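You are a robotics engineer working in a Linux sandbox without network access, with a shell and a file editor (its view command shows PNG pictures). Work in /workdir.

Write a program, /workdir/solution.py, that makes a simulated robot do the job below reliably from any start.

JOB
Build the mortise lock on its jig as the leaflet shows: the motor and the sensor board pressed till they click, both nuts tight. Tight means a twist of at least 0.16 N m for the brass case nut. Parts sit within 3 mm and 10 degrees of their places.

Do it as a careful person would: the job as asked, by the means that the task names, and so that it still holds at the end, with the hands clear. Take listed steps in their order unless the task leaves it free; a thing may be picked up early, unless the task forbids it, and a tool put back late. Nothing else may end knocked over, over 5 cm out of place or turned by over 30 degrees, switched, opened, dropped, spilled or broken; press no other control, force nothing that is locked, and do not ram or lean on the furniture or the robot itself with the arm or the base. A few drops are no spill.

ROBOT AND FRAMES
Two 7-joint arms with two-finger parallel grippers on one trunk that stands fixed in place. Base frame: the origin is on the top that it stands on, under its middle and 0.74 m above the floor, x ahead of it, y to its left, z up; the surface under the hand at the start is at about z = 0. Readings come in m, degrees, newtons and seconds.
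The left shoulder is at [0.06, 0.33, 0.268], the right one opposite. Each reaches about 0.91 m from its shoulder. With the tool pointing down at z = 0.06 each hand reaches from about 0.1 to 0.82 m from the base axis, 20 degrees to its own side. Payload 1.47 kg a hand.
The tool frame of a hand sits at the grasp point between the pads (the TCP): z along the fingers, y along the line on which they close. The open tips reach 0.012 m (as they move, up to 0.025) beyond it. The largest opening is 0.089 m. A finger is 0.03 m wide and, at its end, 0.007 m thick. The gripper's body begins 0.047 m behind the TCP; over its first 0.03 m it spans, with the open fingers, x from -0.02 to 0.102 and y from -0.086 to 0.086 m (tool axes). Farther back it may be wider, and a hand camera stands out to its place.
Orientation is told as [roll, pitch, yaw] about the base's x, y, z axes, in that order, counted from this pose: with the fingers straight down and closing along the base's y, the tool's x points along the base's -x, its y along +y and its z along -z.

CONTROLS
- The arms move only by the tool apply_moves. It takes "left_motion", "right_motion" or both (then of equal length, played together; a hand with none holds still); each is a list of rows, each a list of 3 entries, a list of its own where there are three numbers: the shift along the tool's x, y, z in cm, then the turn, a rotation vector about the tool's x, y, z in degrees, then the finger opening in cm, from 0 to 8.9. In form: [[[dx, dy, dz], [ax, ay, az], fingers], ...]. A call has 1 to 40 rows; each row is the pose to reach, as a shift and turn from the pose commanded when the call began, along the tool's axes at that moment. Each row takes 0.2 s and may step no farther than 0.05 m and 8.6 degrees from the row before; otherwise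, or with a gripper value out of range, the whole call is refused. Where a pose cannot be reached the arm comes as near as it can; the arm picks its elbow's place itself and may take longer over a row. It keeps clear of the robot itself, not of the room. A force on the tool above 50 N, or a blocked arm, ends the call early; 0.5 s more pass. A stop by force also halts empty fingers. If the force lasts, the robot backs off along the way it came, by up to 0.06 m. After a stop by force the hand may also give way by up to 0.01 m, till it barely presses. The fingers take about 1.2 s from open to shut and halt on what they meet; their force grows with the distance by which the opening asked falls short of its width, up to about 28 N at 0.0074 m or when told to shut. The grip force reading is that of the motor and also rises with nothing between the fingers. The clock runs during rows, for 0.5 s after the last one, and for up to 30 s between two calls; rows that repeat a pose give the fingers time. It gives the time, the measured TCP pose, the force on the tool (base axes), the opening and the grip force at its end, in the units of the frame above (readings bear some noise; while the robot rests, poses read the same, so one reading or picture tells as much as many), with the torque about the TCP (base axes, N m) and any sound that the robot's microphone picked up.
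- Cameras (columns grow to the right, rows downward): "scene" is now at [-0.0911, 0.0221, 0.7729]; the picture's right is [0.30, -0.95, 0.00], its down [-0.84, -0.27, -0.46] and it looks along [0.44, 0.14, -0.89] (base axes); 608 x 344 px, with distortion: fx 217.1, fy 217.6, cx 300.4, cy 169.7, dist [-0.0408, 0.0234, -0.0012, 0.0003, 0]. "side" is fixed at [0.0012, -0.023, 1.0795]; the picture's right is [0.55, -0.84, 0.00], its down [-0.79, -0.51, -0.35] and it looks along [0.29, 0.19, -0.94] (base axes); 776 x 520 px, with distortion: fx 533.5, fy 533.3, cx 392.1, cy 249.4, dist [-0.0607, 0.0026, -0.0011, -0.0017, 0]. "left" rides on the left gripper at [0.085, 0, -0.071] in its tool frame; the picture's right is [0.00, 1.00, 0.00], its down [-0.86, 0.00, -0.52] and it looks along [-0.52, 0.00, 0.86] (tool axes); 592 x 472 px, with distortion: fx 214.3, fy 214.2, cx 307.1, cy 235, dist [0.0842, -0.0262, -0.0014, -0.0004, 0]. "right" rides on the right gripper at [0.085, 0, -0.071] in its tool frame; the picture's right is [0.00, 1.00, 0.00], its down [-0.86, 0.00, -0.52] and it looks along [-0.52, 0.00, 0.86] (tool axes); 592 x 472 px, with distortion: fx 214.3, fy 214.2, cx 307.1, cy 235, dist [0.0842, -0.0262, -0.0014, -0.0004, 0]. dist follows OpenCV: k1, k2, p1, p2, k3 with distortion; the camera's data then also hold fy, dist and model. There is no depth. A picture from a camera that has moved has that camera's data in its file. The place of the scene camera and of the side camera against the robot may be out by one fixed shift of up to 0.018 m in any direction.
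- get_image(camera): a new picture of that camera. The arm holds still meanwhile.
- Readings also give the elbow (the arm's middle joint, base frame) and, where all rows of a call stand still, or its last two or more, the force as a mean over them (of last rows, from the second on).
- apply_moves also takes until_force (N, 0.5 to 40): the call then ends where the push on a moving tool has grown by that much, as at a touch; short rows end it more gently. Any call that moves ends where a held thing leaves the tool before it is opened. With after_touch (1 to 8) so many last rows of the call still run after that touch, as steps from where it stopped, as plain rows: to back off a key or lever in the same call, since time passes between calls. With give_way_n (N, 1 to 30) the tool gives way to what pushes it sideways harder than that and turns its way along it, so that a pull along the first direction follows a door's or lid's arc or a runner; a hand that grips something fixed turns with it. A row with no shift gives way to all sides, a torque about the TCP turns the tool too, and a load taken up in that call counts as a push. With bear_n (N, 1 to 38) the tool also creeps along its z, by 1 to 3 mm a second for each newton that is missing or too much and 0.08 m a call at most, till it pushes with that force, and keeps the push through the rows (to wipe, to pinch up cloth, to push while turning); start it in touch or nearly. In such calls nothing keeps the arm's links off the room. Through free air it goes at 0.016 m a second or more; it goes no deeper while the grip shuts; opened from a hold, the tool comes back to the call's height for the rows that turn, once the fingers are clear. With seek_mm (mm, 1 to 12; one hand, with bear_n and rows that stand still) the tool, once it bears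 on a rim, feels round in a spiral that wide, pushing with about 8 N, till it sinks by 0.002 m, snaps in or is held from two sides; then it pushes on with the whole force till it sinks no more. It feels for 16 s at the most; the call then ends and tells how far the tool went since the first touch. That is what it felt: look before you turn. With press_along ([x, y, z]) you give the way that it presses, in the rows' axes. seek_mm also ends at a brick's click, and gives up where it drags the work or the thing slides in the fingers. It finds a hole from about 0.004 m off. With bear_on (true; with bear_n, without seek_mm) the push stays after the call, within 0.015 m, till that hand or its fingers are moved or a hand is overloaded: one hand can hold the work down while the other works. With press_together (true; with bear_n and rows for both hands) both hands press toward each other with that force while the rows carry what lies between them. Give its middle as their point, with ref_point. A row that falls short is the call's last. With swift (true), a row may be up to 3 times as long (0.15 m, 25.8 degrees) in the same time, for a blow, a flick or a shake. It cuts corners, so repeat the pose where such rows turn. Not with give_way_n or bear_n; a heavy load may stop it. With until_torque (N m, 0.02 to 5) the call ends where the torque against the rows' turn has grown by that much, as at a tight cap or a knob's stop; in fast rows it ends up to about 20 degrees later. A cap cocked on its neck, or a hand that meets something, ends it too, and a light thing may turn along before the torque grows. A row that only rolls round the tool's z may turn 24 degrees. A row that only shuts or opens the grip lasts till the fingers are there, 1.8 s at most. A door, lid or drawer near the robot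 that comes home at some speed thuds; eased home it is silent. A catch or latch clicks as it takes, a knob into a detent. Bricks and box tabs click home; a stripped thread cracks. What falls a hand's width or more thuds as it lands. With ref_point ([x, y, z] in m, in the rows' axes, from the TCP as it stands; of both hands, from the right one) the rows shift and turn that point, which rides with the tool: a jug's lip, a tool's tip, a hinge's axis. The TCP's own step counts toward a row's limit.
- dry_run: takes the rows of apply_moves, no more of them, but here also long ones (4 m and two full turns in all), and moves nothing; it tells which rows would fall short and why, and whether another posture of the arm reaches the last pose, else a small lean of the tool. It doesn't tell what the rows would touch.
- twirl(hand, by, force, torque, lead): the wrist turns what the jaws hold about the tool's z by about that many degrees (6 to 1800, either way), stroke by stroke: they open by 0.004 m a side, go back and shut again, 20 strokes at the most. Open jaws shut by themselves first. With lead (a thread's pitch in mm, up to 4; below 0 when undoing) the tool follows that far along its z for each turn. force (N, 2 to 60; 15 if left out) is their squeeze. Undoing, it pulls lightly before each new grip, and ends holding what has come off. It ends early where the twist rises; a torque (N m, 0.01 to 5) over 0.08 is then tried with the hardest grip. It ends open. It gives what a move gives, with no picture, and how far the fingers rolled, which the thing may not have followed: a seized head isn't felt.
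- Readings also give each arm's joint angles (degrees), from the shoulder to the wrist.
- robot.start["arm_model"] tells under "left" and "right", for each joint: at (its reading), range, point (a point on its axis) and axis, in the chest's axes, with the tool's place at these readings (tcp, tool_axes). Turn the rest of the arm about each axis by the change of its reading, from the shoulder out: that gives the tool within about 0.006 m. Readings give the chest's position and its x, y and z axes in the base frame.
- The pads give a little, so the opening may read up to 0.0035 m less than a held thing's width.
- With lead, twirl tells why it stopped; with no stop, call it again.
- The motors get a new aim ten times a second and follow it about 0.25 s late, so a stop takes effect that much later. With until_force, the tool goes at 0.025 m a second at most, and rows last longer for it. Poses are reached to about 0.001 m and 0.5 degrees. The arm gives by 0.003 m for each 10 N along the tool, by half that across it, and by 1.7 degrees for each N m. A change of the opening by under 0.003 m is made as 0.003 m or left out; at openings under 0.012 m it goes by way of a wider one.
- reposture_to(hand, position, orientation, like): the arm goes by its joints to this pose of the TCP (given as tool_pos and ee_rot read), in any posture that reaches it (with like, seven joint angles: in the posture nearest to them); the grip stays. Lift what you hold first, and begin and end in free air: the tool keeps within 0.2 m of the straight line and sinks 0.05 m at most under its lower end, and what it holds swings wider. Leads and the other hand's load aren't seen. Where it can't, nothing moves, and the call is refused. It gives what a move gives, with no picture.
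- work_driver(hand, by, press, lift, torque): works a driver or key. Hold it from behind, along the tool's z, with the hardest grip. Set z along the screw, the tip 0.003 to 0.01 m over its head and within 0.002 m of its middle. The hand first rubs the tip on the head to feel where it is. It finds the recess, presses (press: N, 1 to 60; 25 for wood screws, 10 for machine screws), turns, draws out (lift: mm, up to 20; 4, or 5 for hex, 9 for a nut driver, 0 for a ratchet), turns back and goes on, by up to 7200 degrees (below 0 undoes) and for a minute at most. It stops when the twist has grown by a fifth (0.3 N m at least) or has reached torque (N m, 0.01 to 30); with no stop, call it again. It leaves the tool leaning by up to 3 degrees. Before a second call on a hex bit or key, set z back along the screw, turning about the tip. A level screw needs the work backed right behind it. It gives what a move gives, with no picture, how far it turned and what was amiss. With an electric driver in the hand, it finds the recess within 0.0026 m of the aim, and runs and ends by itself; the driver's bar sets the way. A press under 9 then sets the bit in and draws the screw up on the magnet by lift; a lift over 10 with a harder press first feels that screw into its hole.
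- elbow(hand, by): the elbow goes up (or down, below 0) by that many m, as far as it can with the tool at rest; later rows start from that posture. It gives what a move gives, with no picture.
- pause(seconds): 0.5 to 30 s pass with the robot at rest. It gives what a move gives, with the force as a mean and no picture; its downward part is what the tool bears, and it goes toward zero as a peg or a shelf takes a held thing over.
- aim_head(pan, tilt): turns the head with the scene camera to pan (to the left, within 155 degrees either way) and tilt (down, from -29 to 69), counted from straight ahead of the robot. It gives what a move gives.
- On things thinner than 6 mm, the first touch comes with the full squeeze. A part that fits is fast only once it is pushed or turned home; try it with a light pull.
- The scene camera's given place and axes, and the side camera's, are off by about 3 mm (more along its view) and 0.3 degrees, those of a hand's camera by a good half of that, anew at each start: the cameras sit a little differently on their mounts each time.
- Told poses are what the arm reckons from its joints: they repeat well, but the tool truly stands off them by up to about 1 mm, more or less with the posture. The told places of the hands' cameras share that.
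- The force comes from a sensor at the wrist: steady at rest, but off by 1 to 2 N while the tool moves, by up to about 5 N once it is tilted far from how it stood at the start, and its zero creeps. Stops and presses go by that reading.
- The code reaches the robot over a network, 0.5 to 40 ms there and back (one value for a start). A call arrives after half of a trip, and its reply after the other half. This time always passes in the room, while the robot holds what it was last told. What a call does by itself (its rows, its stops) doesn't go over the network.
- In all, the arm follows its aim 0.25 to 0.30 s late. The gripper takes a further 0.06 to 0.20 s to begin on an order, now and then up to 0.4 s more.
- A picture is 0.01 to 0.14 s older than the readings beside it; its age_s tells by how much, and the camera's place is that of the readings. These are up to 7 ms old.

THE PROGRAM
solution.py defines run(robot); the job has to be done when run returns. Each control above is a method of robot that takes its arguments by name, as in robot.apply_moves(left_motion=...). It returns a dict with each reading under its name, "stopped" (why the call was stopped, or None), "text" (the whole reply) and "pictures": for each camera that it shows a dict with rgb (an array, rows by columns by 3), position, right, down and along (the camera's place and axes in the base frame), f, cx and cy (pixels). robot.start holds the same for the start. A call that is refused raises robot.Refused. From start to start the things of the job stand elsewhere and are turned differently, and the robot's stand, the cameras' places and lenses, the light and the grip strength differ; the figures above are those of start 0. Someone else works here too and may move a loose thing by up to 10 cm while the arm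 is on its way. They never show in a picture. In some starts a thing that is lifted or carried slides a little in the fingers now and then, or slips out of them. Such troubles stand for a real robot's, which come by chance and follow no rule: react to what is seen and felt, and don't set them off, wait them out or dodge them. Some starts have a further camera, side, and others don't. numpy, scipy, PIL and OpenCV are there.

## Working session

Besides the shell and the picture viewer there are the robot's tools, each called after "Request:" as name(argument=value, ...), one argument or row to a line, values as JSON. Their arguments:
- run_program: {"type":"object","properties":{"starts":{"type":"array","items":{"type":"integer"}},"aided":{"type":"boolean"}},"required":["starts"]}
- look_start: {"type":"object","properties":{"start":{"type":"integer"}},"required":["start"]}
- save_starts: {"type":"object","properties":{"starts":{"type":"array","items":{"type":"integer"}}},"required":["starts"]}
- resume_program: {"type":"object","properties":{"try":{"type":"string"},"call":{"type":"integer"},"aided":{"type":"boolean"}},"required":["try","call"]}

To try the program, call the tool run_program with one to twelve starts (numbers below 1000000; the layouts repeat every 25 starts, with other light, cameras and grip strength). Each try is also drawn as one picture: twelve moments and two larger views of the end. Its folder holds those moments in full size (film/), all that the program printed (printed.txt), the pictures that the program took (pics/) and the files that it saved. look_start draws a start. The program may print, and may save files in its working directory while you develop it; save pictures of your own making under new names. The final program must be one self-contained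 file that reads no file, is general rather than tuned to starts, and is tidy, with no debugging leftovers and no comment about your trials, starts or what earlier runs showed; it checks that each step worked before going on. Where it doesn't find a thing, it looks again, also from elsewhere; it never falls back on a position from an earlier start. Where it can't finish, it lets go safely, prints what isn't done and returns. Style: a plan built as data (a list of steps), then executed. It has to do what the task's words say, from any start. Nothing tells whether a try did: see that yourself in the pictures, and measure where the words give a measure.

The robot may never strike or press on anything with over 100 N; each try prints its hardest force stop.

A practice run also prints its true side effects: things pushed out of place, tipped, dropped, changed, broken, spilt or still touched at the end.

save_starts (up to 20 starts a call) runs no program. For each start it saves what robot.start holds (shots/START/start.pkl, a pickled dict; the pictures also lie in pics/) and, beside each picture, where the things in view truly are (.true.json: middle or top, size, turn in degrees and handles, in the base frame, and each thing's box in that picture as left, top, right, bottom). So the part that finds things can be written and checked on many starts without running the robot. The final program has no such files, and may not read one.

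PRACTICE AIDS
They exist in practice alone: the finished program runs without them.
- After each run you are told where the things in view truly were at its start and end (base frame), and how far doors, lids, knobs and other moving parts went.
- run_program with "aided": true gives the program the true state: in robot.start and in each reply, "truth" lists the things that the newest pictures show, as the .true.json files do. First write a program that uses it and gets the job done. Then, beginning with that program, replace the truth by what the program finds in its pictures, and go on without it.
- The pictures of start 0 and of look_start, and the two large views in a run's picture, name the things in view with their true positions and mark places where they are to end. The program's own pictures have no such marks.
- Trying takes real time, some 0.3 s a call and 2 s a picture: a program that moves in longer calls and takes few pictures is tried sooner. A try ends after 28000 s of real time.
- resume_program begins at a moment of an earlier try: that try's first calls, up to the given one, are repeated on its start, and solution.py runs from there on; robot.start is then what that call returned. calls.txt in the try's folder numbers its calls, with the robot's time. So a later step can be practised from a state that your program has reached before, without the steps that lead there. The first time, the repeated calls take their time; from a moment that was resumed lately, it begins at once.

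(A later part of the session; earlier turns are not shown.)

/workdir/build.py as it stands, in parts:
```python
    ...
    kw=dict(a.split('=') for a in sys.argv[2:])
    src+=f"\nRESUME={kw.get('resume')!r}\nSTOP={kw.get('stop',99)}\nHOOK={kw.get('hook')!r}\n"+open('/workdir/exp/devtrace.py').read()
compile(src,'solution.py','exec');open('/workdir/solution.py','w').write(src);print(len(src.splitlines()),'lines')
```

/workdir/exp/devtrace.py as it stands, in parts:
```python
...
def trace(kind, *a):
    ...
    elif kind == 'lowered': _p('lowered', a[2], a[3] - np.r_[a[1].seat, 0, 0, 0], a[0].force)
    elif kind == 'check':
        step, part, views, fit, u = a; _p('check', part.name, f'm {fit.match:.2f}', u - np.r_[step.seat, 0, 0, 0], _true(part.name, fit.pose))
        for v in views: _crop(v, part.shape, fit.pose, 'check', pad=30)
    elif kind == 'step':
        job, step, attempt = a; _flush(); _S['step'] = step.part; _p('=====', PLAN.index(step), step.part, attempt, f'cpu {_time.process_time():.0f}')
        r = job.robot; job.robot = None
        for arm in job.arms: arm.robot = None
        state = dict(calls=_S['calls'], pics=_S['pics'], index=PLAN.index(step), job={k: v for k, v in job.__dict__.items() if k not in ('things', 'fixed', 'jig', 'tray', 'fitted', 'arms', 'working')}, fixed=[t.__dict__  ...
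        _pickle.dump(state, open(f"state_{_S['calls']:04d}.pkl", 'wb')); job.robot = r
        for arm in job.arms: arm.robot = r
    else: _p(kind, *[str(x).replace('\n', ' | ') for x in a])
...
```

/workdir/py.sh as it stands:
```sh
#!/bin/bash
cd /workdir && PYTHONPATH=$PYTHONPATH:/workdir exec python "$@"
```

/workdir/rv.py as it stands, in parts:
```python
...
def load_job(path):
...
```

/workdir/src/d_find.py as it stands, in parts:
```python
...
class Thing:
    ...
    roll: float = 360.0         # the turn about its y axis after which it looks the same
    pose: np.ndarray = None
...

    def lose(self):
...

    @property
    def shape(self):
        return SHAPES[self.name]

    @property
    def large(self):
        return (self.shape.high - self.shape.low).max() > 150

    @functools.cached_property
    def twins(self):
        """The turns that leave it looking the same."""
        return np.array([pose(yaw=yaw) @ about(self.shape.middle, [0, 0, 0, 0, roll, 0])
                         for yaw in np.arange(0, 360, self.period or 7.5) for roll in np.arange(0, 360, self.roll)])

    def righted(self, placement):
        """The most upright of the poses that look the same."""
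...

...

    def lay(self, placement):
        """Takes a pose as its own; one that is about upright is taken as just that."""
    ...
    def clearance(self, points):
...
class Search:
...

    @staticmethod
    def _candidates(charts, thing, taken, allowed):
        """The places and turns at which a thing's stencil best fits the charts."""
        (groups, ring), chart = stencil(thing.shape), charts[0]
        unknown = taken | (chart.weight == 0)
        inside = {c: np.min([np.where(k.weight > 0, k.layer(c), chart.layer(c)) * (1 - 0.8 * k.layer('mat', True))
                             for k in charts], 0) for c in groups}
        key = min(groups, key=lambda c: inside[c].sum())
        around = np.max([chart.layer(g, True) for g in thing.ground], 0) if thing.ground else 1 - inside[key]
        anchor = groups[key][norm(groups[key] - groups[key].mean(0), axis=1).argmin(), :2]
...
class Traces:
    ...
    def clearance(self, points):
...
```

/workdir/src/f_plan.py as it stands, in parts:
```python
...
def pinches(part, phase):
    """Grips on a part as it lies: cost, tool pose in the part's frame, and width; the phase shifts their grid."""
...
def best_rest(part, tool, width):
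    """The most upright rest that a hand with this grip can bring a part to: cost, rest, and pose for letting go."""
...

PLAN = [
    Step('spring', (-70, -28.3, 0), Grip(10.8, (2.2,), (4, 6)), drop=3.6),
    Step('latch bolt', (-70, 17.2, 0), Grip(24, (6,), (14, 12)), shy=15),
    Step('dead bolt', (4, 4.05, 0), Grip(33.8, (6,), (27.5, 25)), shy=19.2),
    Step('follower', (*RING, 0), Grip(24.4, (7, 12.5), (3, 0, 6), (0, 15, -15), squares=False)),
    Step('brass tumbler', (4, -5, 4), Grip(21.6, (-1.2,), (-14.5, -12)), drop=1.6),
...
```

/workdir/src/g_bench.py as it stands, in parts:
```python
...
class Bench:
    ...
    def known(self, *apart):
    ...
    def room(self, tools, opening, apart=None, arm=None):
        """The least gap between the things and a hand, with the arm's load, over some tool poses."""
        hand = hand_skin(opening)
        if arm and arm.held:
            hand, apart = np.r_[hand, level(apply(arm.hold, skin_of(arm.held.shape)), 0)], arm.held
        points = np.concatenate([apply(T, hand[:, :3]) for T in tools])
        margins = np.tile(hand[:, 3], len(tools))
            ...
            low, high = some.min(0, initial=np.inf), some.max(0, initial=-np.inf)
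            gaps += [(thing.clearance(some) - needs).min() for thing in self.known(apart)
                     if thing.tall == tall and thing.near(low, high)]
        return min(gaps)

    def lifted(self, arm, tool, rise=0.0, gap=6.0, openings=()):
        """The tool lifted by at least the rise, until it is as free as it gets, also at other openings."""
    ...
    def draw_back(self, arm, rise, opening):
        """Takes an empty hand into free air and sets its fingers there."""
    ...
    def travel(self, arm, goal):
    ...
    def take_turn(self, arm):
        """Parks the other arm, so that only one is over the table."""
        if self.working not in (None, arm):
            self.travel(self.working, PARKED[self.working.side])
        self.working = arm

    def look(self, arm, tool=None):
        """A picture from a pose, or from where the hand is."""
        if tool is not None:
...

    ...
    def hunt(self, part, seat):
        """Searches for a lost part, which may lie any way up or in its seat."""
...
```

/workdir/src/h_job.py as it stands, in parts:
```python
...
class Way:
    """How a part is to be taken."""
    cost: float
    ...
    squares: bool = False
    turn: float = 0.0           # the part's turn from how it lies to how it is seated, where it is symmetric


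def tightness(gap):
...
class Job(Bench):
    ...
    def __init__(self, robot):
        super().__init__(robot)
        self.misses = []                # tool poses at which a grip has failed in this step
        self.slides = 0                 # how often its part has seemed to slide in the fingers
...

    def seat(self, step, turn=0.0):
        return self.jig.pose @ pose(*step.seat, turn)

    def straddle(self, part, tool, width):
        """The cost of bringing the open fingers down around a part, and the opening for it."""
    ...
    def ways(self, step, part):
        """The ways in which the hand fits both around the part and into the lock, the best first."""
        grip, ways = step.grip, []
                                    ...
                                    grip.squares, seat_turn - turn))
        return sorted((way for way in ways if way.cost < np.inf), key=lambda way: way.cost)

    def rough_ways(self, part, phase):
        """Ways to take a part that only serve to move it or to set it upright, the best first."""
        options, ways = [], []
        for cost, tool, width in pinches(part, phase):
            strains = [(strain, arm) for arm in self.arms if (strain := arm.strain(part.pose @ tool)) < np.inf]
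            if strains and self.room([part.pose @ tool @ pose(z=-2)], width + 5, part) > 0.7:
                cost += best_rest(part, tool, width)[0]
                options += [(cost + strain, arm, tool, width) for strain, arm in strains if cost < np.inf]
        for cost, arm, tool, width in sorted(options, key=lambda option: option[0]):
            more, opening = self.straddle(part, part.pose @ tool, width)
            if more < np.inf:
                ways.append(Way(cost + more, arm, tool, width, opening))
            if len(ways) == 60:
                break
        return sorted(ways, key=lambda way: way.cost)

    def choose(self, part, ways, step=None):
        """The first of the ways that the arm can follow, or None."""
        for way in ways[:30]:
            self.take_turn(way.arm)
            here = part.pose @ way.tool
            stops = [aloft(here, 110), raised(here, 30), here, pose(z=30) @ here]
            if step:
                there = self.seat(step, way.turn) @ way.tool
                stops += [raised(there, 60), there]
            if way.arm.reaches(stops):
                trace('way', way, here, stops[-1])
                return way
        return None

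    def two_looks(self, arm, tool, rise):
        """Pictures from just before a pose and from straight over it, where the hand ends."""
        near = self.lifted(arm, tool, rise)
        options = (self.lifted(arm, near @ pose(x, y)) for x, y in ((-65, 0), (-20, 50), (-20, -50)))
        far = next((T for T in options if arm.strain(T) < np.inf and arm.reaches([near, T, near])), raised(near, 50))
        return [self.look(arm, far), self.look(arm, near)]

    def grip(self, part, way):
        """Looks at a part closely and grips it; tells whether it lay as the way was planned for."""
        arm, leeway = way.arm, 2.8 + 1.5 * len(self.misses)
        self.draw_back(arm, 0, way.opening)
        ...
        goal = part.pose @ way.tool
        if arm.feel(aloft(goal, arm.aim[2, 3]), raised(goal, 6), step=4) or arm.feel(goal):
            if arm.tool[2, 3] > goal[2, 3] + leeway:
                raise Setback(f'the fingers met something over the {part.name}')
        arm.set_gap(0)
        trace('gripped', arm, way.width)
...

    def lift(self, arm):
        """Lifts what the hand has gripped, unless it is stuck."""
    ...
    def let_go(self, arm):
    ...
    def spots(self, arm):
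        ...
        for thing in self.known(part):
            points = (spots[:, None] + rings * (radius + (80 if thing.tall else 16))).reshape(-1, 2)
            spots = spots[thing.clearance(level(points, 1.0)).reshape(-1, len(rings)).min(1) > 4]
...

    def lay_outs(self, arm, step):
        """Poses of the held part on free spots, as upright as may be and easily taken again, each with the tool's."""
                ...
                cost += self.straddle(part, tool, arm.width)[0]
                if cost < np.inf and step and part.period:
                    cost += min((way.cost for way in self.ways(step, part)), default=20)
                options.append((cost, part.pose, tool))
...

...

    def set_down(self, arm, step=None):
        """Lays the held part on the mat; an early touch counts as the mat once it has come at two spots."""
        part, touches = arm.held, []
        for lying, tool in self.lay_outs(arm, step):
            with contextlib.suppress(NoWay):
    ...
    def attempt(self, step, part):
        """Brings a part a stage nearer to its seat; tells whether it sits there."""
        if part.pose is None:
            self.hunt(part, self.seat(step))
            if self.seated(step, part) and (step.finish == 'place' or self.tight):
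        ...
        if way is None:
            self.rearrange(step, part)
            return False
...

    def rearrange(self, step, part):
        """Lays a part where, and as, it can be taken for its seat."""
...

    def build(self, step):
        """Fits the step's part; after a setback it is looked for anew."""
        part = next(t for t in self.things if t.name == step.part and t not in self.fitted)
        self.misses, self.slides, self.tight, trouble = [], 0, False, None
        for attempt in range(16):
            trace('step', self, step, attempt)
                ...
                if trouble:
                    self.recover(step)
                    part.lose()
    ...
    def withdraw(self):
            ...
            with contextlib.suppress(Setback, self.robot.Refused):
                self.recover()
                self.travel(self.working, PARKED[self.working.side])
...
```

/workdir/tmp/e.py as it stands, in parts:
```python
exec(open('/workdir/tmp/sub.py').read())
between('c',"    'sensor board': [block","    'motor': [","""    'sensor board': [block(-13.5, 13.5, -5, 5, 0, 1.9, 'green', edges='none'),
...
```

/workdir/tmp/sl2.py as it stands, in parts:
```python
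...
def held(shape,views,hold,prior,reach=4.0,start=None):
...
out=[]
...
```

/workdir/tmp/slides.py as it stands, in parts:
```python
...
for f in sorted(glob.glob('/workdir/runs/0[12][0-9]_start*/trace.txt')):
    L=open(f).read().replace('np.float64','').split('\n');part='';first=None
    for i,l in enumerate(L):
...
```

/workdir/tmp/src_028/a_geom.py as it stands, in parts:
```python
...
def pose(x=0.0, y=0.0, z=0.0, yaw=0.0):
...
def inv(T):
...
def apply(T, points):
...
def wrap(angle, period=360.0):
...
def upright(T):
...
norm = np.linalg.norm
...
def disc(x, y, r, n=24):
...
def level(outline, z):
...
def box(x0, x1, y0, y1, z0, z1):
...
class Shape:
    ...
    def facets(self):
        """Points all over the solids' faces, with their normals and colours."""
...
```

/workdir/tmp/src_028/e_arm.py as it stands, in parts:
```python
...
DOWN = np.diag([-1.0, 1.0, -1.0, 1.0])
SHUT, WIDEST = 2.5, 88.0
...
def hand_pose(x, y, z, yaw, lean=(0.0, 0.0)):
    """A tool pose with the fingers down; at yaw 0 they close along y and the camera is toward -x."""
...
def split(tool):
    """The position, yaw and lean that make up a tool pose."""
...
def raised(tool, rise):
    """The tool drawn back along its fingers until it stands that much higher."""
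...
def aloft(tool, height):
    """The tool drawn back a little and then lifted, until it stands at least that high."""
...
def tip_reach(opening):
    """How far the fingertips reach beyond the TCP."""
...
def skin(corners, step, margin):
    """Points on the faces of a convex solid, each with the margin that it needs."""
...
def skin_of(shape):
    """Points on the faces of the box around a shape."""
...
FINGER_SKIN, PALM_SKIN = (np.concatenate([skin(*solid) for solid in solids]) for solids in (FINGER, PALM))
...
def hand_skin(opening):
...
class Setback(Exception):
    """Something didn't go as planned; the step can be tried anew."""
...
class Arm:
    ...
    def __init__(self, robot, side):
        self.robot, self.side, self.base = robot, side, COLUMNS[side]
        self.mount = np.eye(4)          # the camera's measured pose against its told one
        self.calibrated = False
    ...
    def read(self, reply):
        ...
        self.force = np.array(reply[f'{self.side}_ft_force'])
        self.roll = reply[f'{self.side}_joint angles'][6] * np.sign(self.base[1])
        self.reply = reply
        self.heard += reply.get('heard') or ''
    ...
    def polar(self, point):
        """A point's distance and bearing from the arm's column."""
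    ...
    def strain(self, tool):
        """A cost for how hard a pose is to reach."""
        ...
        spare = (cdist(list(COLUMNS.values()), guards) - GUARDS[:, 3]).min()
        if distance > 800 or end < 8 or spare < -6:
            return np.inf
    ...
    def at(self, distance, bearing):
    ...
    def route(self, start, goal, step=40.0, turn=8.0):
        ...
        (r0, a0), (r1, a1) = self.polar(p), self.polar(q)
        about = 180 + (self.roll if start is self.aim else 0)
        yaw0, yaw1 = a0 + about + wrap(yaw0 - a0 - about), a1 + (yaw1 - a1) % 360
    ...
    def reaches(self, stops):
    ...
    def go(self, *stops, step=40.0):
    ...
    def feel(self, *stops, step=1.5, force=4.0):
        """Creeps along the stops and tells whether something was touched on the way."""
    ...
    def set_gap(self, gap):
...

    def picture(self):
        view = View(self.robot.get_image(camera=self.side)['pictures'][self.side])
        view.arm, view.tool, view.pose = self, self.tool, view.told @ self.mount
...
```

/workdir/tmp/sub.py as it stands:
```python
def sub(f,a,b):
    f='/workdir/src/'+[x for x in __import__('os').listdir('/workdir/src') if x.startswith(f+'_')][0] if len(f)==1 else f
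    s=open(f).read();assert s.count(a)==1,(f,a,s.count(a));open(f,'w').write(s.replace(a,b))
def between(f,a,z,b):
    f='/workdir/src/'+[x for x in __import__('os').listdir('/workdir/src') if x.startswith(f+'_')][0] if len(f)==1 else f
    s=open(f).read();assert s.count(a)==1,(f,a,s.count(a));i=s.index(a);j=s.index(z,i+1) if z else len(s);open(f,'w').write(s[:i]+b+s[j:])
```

```bash
cd /workdir && python - <<'E'
exec(open('/workdir/tmp/sub.py').read())
# posture
sub('e','''        self.roll = reply[f'{self.side}_joint angles'][6] * np.sign(self.base[1])
''','''        self.joints = reply[f'{self.side}_joint angles']
''')
sub('e','about = 180 + (self.roll if start is self.aim else 0)','about = 180 + (self.joints[6] * np.sign(self.base[1]) if start is self.aim else 0)')
sub('e','''    def picture(self):
''','''    @property
    def wound_up(self):
        """Tells whether the upper arm or the wrist has turned over, which costs much of the arm's range."""
        return max(abs(self.joints[2]), abs(self.joints[4])) > 90 or self.joints[5] < 0

    def reposture(self):
        """Goes home by the joints, into the plain posture."""
        turn = Rotation.from_matrix((self.home @ DOWN)[:3, :3]).as_euler('xyz', degrees=True)
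        self.read(self.robot.reposture_to(hand=self.side, position=(self.home[:3, 3] / 1000).tolist(),
                                          orientation=turn.tolist(), like=[0, 0, 0, 120, 0, 75, 0]))
        self.aim = self.tool
        trace('note', 'repostured', self.joints, self.reply['stopped'])

    def picture(self):
''')
sub('e','''        self.mount = np.eye(4) ''','''        self.home = hand_pose(*self.at(330, 0), 330, 180)
        self.mount = np.eye(4) ''')
sub('e','or spare < -6:','or spare < -10:')
sub('g','''        if self.working not in (None, arm):
            self.travel(''','''        if self.working not in (None, arm):
            self.unwind(self.working)
            self.travel(''')
sub('g','''    def look(self, arm, tool=None):
''','''    def unwind(self, arm):
        """Takes an arm that is wound up into open air, and gives it its plain posture there."""
        if arm.wound_up:
            with contextlib.suppress(NoWay):
                self.travel(arm, arm.home)
            lifts = (aloft(arm.aim, height) for height in (320, 260, 200))
            if goal := next(([T] for T in lifts if self.room([T], arm.span) > 20 and arm.reaches([T])), None):
                arm.go(*goal)
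                arm.reposture()

    def look(self, arm, tool=None):
''')
# job
sub('h','''        self.misses = []                # tool''','''        self.step = self.part = None    # the step in hand and its part
        self.misses = []                # tool''')
between('h','    def rough_ways(self, part, phase):','    def choose(','''    def rough_ways(self, part, phase):
        """Ways to take a part that only serve to move it or to set it upright."""
        options, ways = [], []
        for cost, tool, width in pinches(part, phase):
            strains = [(strain, arm) for arm in self.arms if (strain := arm.strain(part.pose @ tool)) < np.inf]
            if strains and self.room([part.pose @ tool @ pose(z=-2)], width + 5, part) > 0.7:
                cost += best_rest(part, tool, width)[0]
                options += [(cost + strain, arm, tool, width) for strain, arm in strains if cost < np.inf]
        for cost, arm, tool, width in sorted(options, key=lambda option: option[0]):
            more, opening = self.straddle(part, part.pose @ tool, width)
            if more < np.inf:
                ways.append(Way(cost + more, arm, tool, width, opening))
            if len(ways) == 60:
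                break
        return ways

    def rakes(self, part):
        """Ways to set the shut fingers behind a part, each with a stroke that draws it toward open mat."""
        points, others = apply(part.pose, part.shape.facets[0][::4]), self.known(part)
        middle, random, ways = points.mean(0), np.random.default_rng(len(self.misses)), []

        def openness(stroke):
            end = middle + 2.5 * stroke
            return (min(50, *(thing.clearance(end[None])[0] for thing in others if thing.tall))
                    - norm(end - self.jig.pose[:3, 3]) / 10)

        strokes = [stroke for stroke in level(disc(0, 0, 40), 0.0)
                   if min(t.clearance(points + stroke * share).min() for t in others for share in (0.3, 0.6, 1)) > -0.5]
        fingers = hand_skin(0)[:2 * len(FINGER_SKIN), :3]
        for stroke, _ in itertools.product(sorted(strokes, key=openness)[-3:], range(1000)):
            tool = hand_pose(0, 0, 0, random.uniform(0, 360), random.uniform(-45, 45, 2))
            tips = apply(tool, [0, 0, tip_reach(0)])
            tool[:3, 3] = *(middle - tips)[:2], points[:, 2].min() + 1 - apply(tool, fingers)[:, 2].min()
            while part.clearance(apply(tool, fingers)).min() < 2.5:
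                tool[:3, 3] -= stroke / 20
            tools = [tool, raised(tool, 20), raised(tool, 40), pose(*stroke / 2) @ tool, pose(*stroke) @ tool]
            if self.room(tools[:1], 0, part) > 0.7:
                overhang = max(-tool[:3, 2] @ stroke / 40, 0)
                cost = tightness(self.room(tools, 0, part) - 0.5) + 4 * overhang + norm(split(tool)[2]) / 25
                ways += [Way(cost + arm.strain(tool), arm, inv(part.pose) @ tool, 0, 0, stroke=stroke) for arm in self.arms]
        return [way for way in ways if way.cost < np.inf]

''')
sub('h','''symmetric
''','''symmetric
    stroke: np.ndarray = None   # how the hand then moves, where it only rakes the part
''')
sub('h','''        """The first of the ways that the arm can follow, or None."""
        for way in ways[:30]:''','''        """The best of the ways that its arm can follow, or None."""
        for way in sorted(ways, key=lambda way: way.cost)[:60]:''')
sub('h','''into the lock, the best first."""''','''into the lock."""''')
sub('h','return sorted((way for way in ways if way.cost < np.inf), key=lambda way: way.cost)','return [way for way in ways if way.cost < np.inf]')
sub('h','(80 if thing.tall else 16)','(80 if thing.tall or thing is self.part else 16)')
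sub('h','def lay_outs(self, arm, step):','def lay_outs(self, arm):')
sub('h','''if cost < np.inf and step and part.period:
                    cost += min((way.cost for way in self.ways(step, part)), default=20)''','''if cost < np.inf and part is self.part and part.period:
                    cost += min((way.cost for way in self.ways(self.step, part)), default=20)''')
sub('h','def set_down(self, arm, step=None):','def set_down(self, arm):')
sub('h','in self.lay_outs(arm, step):','in self.lay_outs(arm):')
sub('h','''        if part.pose is None:
            self.hunt(''','''        self.unwind(self.working)
        if part.pose is None:
            self.hunt(''')
sub('h','self.rearrange(step, part)','self.rearrange(part)')
between('h','    def rearrange(self, step, part):','    def build(','''    def rearrange(self, part):
        """Lays a part so that it can be taken for its seat; failing that, moves a neighbour or rakes the part out."""
        points = apply(part.pose, part.shape.facets[0])
        gaps = {other: other.clearance(points).min() for other in self.known(part, *self.fitted)
                if other.name in [step.part for step in PLAN] and not other.stand}
        neighbours = sorted((other for other in gaps if gaps[other] < 50), key=gaps.get)
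        if not (self.move(part, 24) or any(self.move(other, 0) for other in neighbours) or self.rake(part)):
            raise Setback(f'there is no way to take the {part.name}')

    def move(self, part, effort):
        """Tries to take a part and lay it on free mat; tells whether there is a way to."""
        ways, stood = [], part.stands
        for phase in [np.zeros(3), *np.random.default_rng(len(self.misses)).random((effort, 3))]:
            if sum(way.cost < 16 for way in ways) < 10:
                ways += self.rough_ways(part, phase)
        way = self.choose(part, ways)
        if way and self.grip(part, way):
            self.lift(way.arm)
            self.set_down(way.arm)
            if not (stood and part.stands):
                part.lose()
        return way is not None

    def rake(self, part):
        """Draws a part along the mat with the shut fingers; tells whether there is a way to."""
        if not (way := self.choose(part, self.rakes(part))):
            return False
        arm, tool = way.arm, part.pose @ way.tool
        self.misses.append(tool)
        self.draw_back(arm, 0, 0)
        self.travel(arm, self.lifted(arm, tool, 20))
        self.descend(arm, tool)
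        part.lose()
        if arm.feel(pose(*way.stroke) @ arm.aim, step=3, force=6):
            # A round part wedges under leaning fingers, and rolls on if they rise as they go.
            arm.feel(pose(*way.stroke[:2] / 2, 9) @ arm.aim, step=3, force=12)
        self.draw_back(arm, 26, 0)
        return True

    def recover(self):
        """Draws the working hand back into free air, and lays down what it still holds."""
        arm = self.working
        if arm.held and arm.opening < SHUT:
            arm.held.pose, arm.held.last, arm.held = None, arm.tool @ arm.hold, None
        if arm.held:
            arm.width = arm.opening
        elif arm.gap == 0:
            arm.set_gap(arm.opening + 5)
        goals = self.lifted(arm, arm.aim, 30), self.lifted(arm, pose(z=20) @ arm.aim)
        arm.go(next((goal for goal in goals if arm.reaches([goal])), arm.aim), step=8)
        if arm.held:
            self.set_down(arm)

''')
sub('h','self.recover(step)','self.recover()')
sub('h','''        self.misses, self.slides, self.tight, trouble = [], 0, False, None
''','''        self.step, self.part, self.misses, self.slides, self.tight, trouble = step, part, [], 0, False, None
''')
sub('h','''        if arm.feel(aloft(goal, arm.aim[2, 3]), raised(goal, 6), step=4) or arm.feel(goal):
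            if arm.tool[2, 3] > goal[2, 3] + leeway:
                raise Setback(f'the fingers met something over the {part.name}')
''','''        if self.descend(arm, goal) > leeway:
            raise Setback(f'the fingers met something over the {part.name}')
''')
sub('h','''    def grip(self, part, way):
''','''    @staticmethod
    def descend(arm, goal):
        """Feels its way down to a pose; tells how far over it the hand has stopped."""
        if not arm.feel(aloft(goal, arm.aim[2, 3]), raised(goal, 6), step=4):
            arm.feel(goal)
        return arm.tool[2, 3] - goal[2, 3]

    def grip(self, part, way):
''')
sub('/workdir/exp/devtrace.py',"'fitted', 'arms', 'working')}","'fitted', 'arms', 'working', 'part', 'step')}")
E
cat > tmp/t2.py <<'E'
from rv import *
import time
job,step=load_job('runs/022_start9/state_0106.pkl');job.misses=[]
part=next(t for t in job.things if t.name=='spring')
for x in (612,595,580,565,550):
    part.lay(pose(x,433,0,12));t=time.time()
    print(x,'ways',len(job.ways(step,part)),'rough',len(job.rough_ways(part,(0,0,0))))
    W=sorted(job.rakes(part),key=lambda w:w.cost);print(len(W),time.time()-t)
    for w in W[:3]:
        T=part.pose@w.tool;print('  ',round(w.cost,1),w.arm.side,split(T)[0],round(split(T)[1]),split(T)[2],w.stroke,gaps(job,T,0,[part]))
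E
./py.sh tmp/t2.py
```

```text
612 ways 0 rough 0
0 11.81273603439331
595 ways 0 rough 0
0 12.046913146972656
580 ways 0 rough 0
1 12.086327075958252
   7.5 left [595.53 432.61  23.63] -89 [  1.17 -43.06] [-40.23   0.     0.  ] [('large carton', 3.5, [94.0, 12.0, -66.0])]
565 ways 0 rough 3
6 12.097159147262573
   5.3 left [579.9  432.52  25.8 ] -92 [  1.35 -32.88] [-40.23   0.     0.  ] [('large carton', 4.7, [94.0, 12.0, -66.0])]
   5.8 left [578.92 438.64  26.92] -99 [  5.69 -38.66] [-38.86 -10.41   0.  ] [('large carton', 5.4, [94.0, 12.0, -66.0])]
   6.2 left [577.6  438.83  25.95] -97 [  5.3  -42.78] [-38.86 -10.41   0.  ] []
550 ways 0 rough 22
41 13.227956771850586
   4.3 left [564.85 446.44  28.12] 73 [  1.69 -22.91] [-34.84 -20.11   0.  ] [('large carton', 4.4, [-27.0, -16.0, -74.0])]
   5.0 left [567.7  429.09  25.93] -70 [  9.74 -25.44] [-40.23   0.     0.  ] [('leaflet', 4.0, [-25.0, 4.0, -57.0])]
   5.1 left [565.59 433.94  27.46] -73 [ 14.47 -23.51] [-38.86 -10.41   0.  ] [('leaflet', 4.0, [-25.0, 4.0, -57.0])]
```

```bash
cd /workdir && cat > tmp/gap4.py <<'E'
from rv import *
from scipy.optimize import differential_evolution
job,step=load_job('runs/022_start9/state_0106.pkl')
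part=next(t for t in job.things if t.name=='spring');part.lay(pose(612,433,0,12))
leaf=next(t for t in job.things if t.name=='leaflet');cart=next(t for t in job.things if t.name=='large carton')
def setup(bar):
    h=hand_skin(8 if bar else 0);fingers=h[:2*len(FINGER_SKIN),:3];tip=tip_reach(8 if bar else 0)
    if bar:
        fingers=skin(box(-4,4,-4,4,tip-16,tip+48),3,0)[:,:3];h=np.r_[h,level(fingers,0)];tip+=48
    return h,fingers,tip
def tool(x,S,gapb):
    h,fingers,tip=S
    T=hand_pose(0,0,0,x[0],x[1:3]);t=apply(T,[0,0,tip])
    T[:3,3]=612-t[0],433+x[3]-t[1],x[4]-apply(T,fingers)[:,2].min()
    while part.clearance(apply(T,fingers)).min()<gapb: T[0,3]+=1
    return T
def gap(x,S,show=False):
    T=tool(x,S,2);h=S[0];P=apply(T,h[:,:3]);g=[leaf.clearance(P)-h[:,3]-2,cart.clearance(P)-h[:,3]-2,P[:,2]-h[:,3]+8]
    if show: print(T[:3,3],[(round(k.min(),1),h[k.argmin(),:3].round(0)) for k in g])
    return min(k.min() for k in g)
for bar in (0,1):
  S=setup(bar)
  for lo in range(-180,180,90):
    L=30 if bar else 65
    r=differential_evolution(lambda x:-gap(x,S),[(lo,lo+90),(-L,L),(-L,L),(-8,8) if bar else (-15,15),(1,4)],maxiter=16,popsize=10,seed=1,polish=False)
    print(bar,lo,round(-r.fun,1),r.x,end=' ');gap(r.x,S,True)
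E
timeout 550 ./py.sh tmp/gap4.py | sed 's/np.float64//g; s/array//g'
```

```text
0 -180 8.1 [-96.92  -4.08 -64.91  -8.74   2.7 ] [590.05 425.64  35.59] [((8.2), ([-25.,  11., -57.])), ((8.1), ([ 33.,  18., -57.])), ((9.7), ([ -8., -53., -37.]))]
0 -90 7.5 [-85.87  12.   -62.51   9.36   2.01] [590.65 438.26  33.7 ] [((7.5), ([-25.,  32., -57.])), ((8.0), ([ 33.,  32., -57.])), ((9.0), ([ -8., -53., -37.]))]
0 0 7.9 [ 80.91 -10.26 -62.85  -8.85   1.8 ] [590.54 427.65  33.04] [((7.9), ([ 30., -21., -48.])), ((8.2), ([-26., -39., -64.])), ((8.8), ([ -8.,  53., -37.]))]
0 90 6.2 [ 92.92   5.89 -63.98   9.67   1.81] [590.24 440.67  33.84] [((6.2), ([ 94.,  12., -66.])), ((7.2), ([-25., -39., -57.])), ((8.8), ([  8.,  53., -37.]))]
1 -180 6.3 [-90.2   -1.77 -26.44  -7.27   3.92] [594.6  427.9   70.94] [((6.4), ([-27.,  34., -74.])), ((6.3), ([ 33., -11., -57.])), ((11.9), ([ 4., -4., 73.]))]
1 -90 9.6 [-68.36   2.1  -27.46  -0.54   3.92] [592.44 429.89  70.75] [((9.7), ([-19., -21., -47.])), ((9.6), ([ 32.,  13., -53.])), ((11.9), ([ 4., -4., 73.]))]
1 0 8.3 [ 83.21  -0.88 -26.23   7.12   3.78] [591.83 441.2   70.96] [((8.3), ([ 34., -36., -66.])), ((8.3), ([-25.,  11., -57.])), ((11.8), ([ 4.,  4., 73.]))]
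1 90 8.1 [ 92.62  -3.25 -23.91   3.18   3.91] [594.52 440.19  72.22] [((11.3), ([ 94., -12., -66.])), ((8.1), ([-25.,  11., -57.])), ((11.9), ([-4.,  4., 73.]))]
```

```bash
cd /workdir && sed -i 's/fingers=h\[:2\*len(FINGER_SKIN),:3\];/fingers=h[h[:,2]>5,:3];/; s/for bar in (0,1)/for bar in (0,)/; s/(1,4)\]/(1,7)]/; s/maxiter=16/maxiter=25/' tmp/gap4.py && timeout 550 ./py.sh tmp/gap4.py | sed 's/np.float64//g; s/array//g'
```

```text
0 -180 0.5 [-116.77   -6.88  -64.79  -11.19    6.47] [590.11 424.13  28.25] [((1.4), ([-20.,  35., -47.])), ((0.5), ([ 94.,  12., -66.])), ((3.1), ([ -8., -53., -37.]))]
0 -90 1.5 [-83.5    1.86 -62.59  -1.99   6.76] [616.47 430.37  27.77] [((1.5), ([-36., -17., -81.])), ((1.6), ([ 33.,  39., -57.])), ((4.2), ([  8., -53., -37.]))]
0 0 4.6 [ 57.28 -19.02 -60.29 -13.49   6.92] [591.35 426.02  28.72] [((4.6), ([ 29., -35., -47.])), ((5.3), ([-25.,   4., -57.])), ((4.7), ([  8.,  53., -37.]))]
0 90 -12.0 [113.84  -3.46  27.76  -5.72   1.17] [638.29 428.69  27.79] [((-11.7), ([ 33.,  39., -57.])), ((-12.0), ([-47., -17., -81.])), ((9.2), ([15., -7., 24.]))]
```

```bash
cd /workdir && python - <<'E'
exec(open('/workdir/tmp/sub.py').read())
between('h','    def rakes(self, part):','    def choose(','''    def rakes(self, arm, part):
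        """Ways to set the end of the held bar behind a part, each with a stroke that draws it toward open mat."""
        points, others = apply(part.pose, part.shape.facets[0][::4]), self.known(part, arm.held)
        middle, bar = points.mean(0), apply(arm.hold, skin_of(arm.held.shape))
        end, random, ways = bar[bar[:, 2] > bar[:, 2].max() - 2].mean(0), np.random.default_rng(len(self.misses)), []

        def openness(stroke):
            beyond = middle + 100 * stroke
            return (min(50, *(thing.clearance(beyond[None])[0] for thing in others if thing.tall))
                    - norm(beyond - self.jig.pose[:3, 3]) / 10)

        strokes = [stroke for stroke in level(disc(0, 0, 1), 0.0)
                   if min(t.clearance(points + stroke * far).min() for t in others for far in (15, 35, STROKE)) > -0.5]
        for stroke, _ in itertools.product(sorted(strokes, key=openness)[-2:], range(1500)):
            yaw, lean = random.uniform(0, 360), random.uniform(-35, 35, 2)
            tool = hand_pose(0, 0, 0, yaw, lean)
            tool[:3, 3] = *(middle - apply(tool, end))[:2], points[:, 2].min() + 2.5 - apply(tool, bar)[:, 2].min()
            while part.clearance(apply(tool, bar)).min() < 3.5:
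                tool[:3, 3] -= 1.5 * stroke
            if self.room([tool], arm.width, arm=arm) > 0.7:
                tools = [raised(tool, 20), raised(tool, 40), *(pose(*stroke * far) @ tool for far in (0, 25, STROKE))]
                overhang, askew = -tool[:3, 2] @ stroke, wrap(yaw - np.degrees(np.arctan2(stroke[1], stroke[0])), 90)
                cost = 3 * tightness(self.room(tools, arm.width, part, arm) - 0.5) + 5 * abs(overhang) + abs(askew) / 45
                ways.append(Way(cost + arm.strain(tool), arm, inv(part.pose) @ tool, 0, 0, stroke=stroke))
        return [way for way in ways if way.cost < np.inf]

''')
sub('h',"how the hand then moves, where it only rakes the part","the way that the hand then goes, where it only rakes the part")
sub('f','''
PLAN = [''','''STROKE = 60.0                   # how far a part is raked at a time

PLAN = [''')
sub('g','''        hand = hand_skin(opening)
        if arm and arm.held:
            hand, apart = np.r_[hand, level(apply(arm.hold, skin_of(arm.held.shape)), 0)], arm.held
''','''        hand, held = hand_skin(opening), arm and arm.held
        if held:
            hand = np.r_[hand, level(apply(arm.hold, skin_of(held.shape)), 0)]
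''')
sub('g','for thing in self.known(apart)\n','for thing in self.known(apart, held)\n')
between('h','    def rake(self, part):','    def recover(','''    def rake(self, part):
        """Draws a part along the mat with the bar, which then goes back; tells whether there is a way to."""
        bar, arm = self.loose('bar'), min(self.arms, key=lambda arm: arm.polar(part.pose[:3, 3])[0])
        if bar.pose is None:
            self.hunt(bar, None)
        if bar is part or not (way := self.choose(bar, [way for way in self.ways(PLAN[-1], bar) if way.arm is arm])):
            return False
        if not self.grip(bar, way):
            return True
        origin = arm.aim
        self.lift(arm)
        if way := self.choose(part, self.rakes(arm, part)):
            tool = part.pose @ way.tool
            self.misses.append(tool)
            self.travel(arm, self.lifted(arm, tool, 20))
            part.lose()
            self.descend(arm, tool)
            if arm.feel(pose(*STROKE * way.stroke) @ arm.aim, step=3, force=3):
                # A round part wedges under a leaning bar, and rolls on if that rises as it goes.
                arm.feel(pose(*20 * way.stroke[:2], 12) @ arm.aim, step=3, force=8)
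            arm.go(self.lifted(arm, arm.aim, 30), step=15)
        self.travel(arm, self.lifted(arm, pose(z=30) @ origin))
        if self.descend(arm, origin) > 3:
            raise Setback('the bar does not go back to its place')
        self.let_go(arm)
        bar.lay(bar.pose)
        return way is not None

''')
sub('h','''        part = next(t for t in self.things if t.name == step.part and t not in self.fitted)
''','''        part = self.loose(step.part)
''')
sub('h','''    def seat(self, step, turn=0.0):
''','''    def loose(self, name):
        return next(thing for thing in self.things if thing.name == name and thing not in self.fitted)

    def seat(self, step, turn=0.0):
''')
E
cat > tmp/t2.py <<'E'
from rv import *
import time
job,step=load_job('runs/022_start9/state_0106.pkl');job.misses=[]
part=next(t for t in job.things if t.name=='spring');bar=job.loose('bar');arm=job.arms[1]
w=min([w for w in job.ways(PLAN[-1],bar) if w.arm is arm],key=lambda w:w.cost)
arm.held,arm.hold,arm.width=bar,inv(w.tool),8
for x in (690,640,612,590,570):
    part.lay(pose(x,433,0,12));t=time.time()
    W=sorted(job.rakes(arm,part),key=lambda w:w.cost);print(x,len(W),time.time()-t)
    for w in W[:3]:
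        T=part.pose@w.tool;print('  ',round(w.cost,1),w.arm.side,split(T)[0],round(split(T)[1]),split(T)[2],w.stroke,gaps(job,T,8,[part]))
E
./py.sh tmp/t2.py
```

```text
690 19 6.366248369216919
   6.6 left [691.55 444.18  74.01] -88 [-1.04 14.61] [ 0.87 -0.5   0.  ] [('large carton', 4.8, [15.0, 21.0, -41.0])]
   6.6 left [693.48 442.4   73.35] -100 [ 0.94 17.26] [ 0.87 -0.5   0.  ] [('leaflet', 5.4, [-58.0, -17.0, -81.0])]
   8.1 left [700.05 437.59  71.01] -104 [ 4.83 22.82] [ 0.87 -0.5   0.  ] []
640 0 5.256300210952759
612 8 5.62997841835022
   4.2 left [599.92 439.01  71.74] 90 [ -4.81 -21.64] [-1.01  0.    0.  ] [('large carton', 5.3, [-25.0, 25.0, -57.0])]
   4.6 left [595.2  438.75  70.11] 98 [ -4.67 -25.71] [-1.01  0.    0.  ] [('large carton', 5.4, [-25.0, 11.0, -57.0])]
   4.7 left [588.58 431.97  65.46] -89 [  0.91 -33.49] [-1.01  0.    0.  ] [('large carton', 6.0, [33.0, -4.0, -57.0])]
590 42 6.633433103561401
   3.3 left [595.52 435.82  75.11] -101 [-5.62 -8.46] [-0.97  0.26  0.  ] [('large carton', 5.2, [26.0, -40.0, -47.0])]
   3.8 left [581.07 432.78  72.41] -86 [ -3.21 -20.21] [-0.97  0.26  0.  ] []
   4.1 left [576.23 427.07  70.03] -92 [  1.05 -25.58] [-0.97  0.26  0.  ] []
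570 171 8.18276572227478
   2.3 left [580.42 437.42  75.32] 73 [-7.08 -5.3 ] [-0.97  0.26  0.  ] []
   2.5 left [575.52 435.82  75.11] -101 [-5.62 -8.46] [-0.97  0.26  0.  ] []
   2.9 left [584.72 436.29  75.48] 75 [-6.18 -1.89] [-0.97  0.26  0.  ] [('leaflet', 4.9, [32.0, -45.0, -57.0])]
```

```bash
cd /workdir; ls; wc -l src/*.py; ls runs | tail -20
```

```text
base.py
build.py
cal0.py
camlib.py
colstat.py
crops.py
det0.py
det1.py
det2.py
dev.py
exp
fit2.py
fit3.py
fitjig.py
fitjig2.py
fitparts.py
lay.py
lay2.py
leaf.py
mont.py
pics
py.sh
reach1.py
reach2.py
runs
rv.py
shots
slides.py
sm.sh
solution.py
src
start0
surv.py
tmp
tr.sh
view.py
   215 src/a_geom.py
   142 src/b_edges.py
   112 src/c_models.py
   444 src/d_find.py
   238 src/e_arm.py
   148 src/f_plan.py
   263 src/g_bench.py
   474 src/h_job.py
  2036 total
023_start2
023_start4
023_start6
023_start7
023_start8
024_start9
025_start1
025_start10
025_start11
025_start25
025_start27
025_start30
026_start0
027_start9
028_start1
028_start10
028_start29
028_start31
028_start32
028_start33
```

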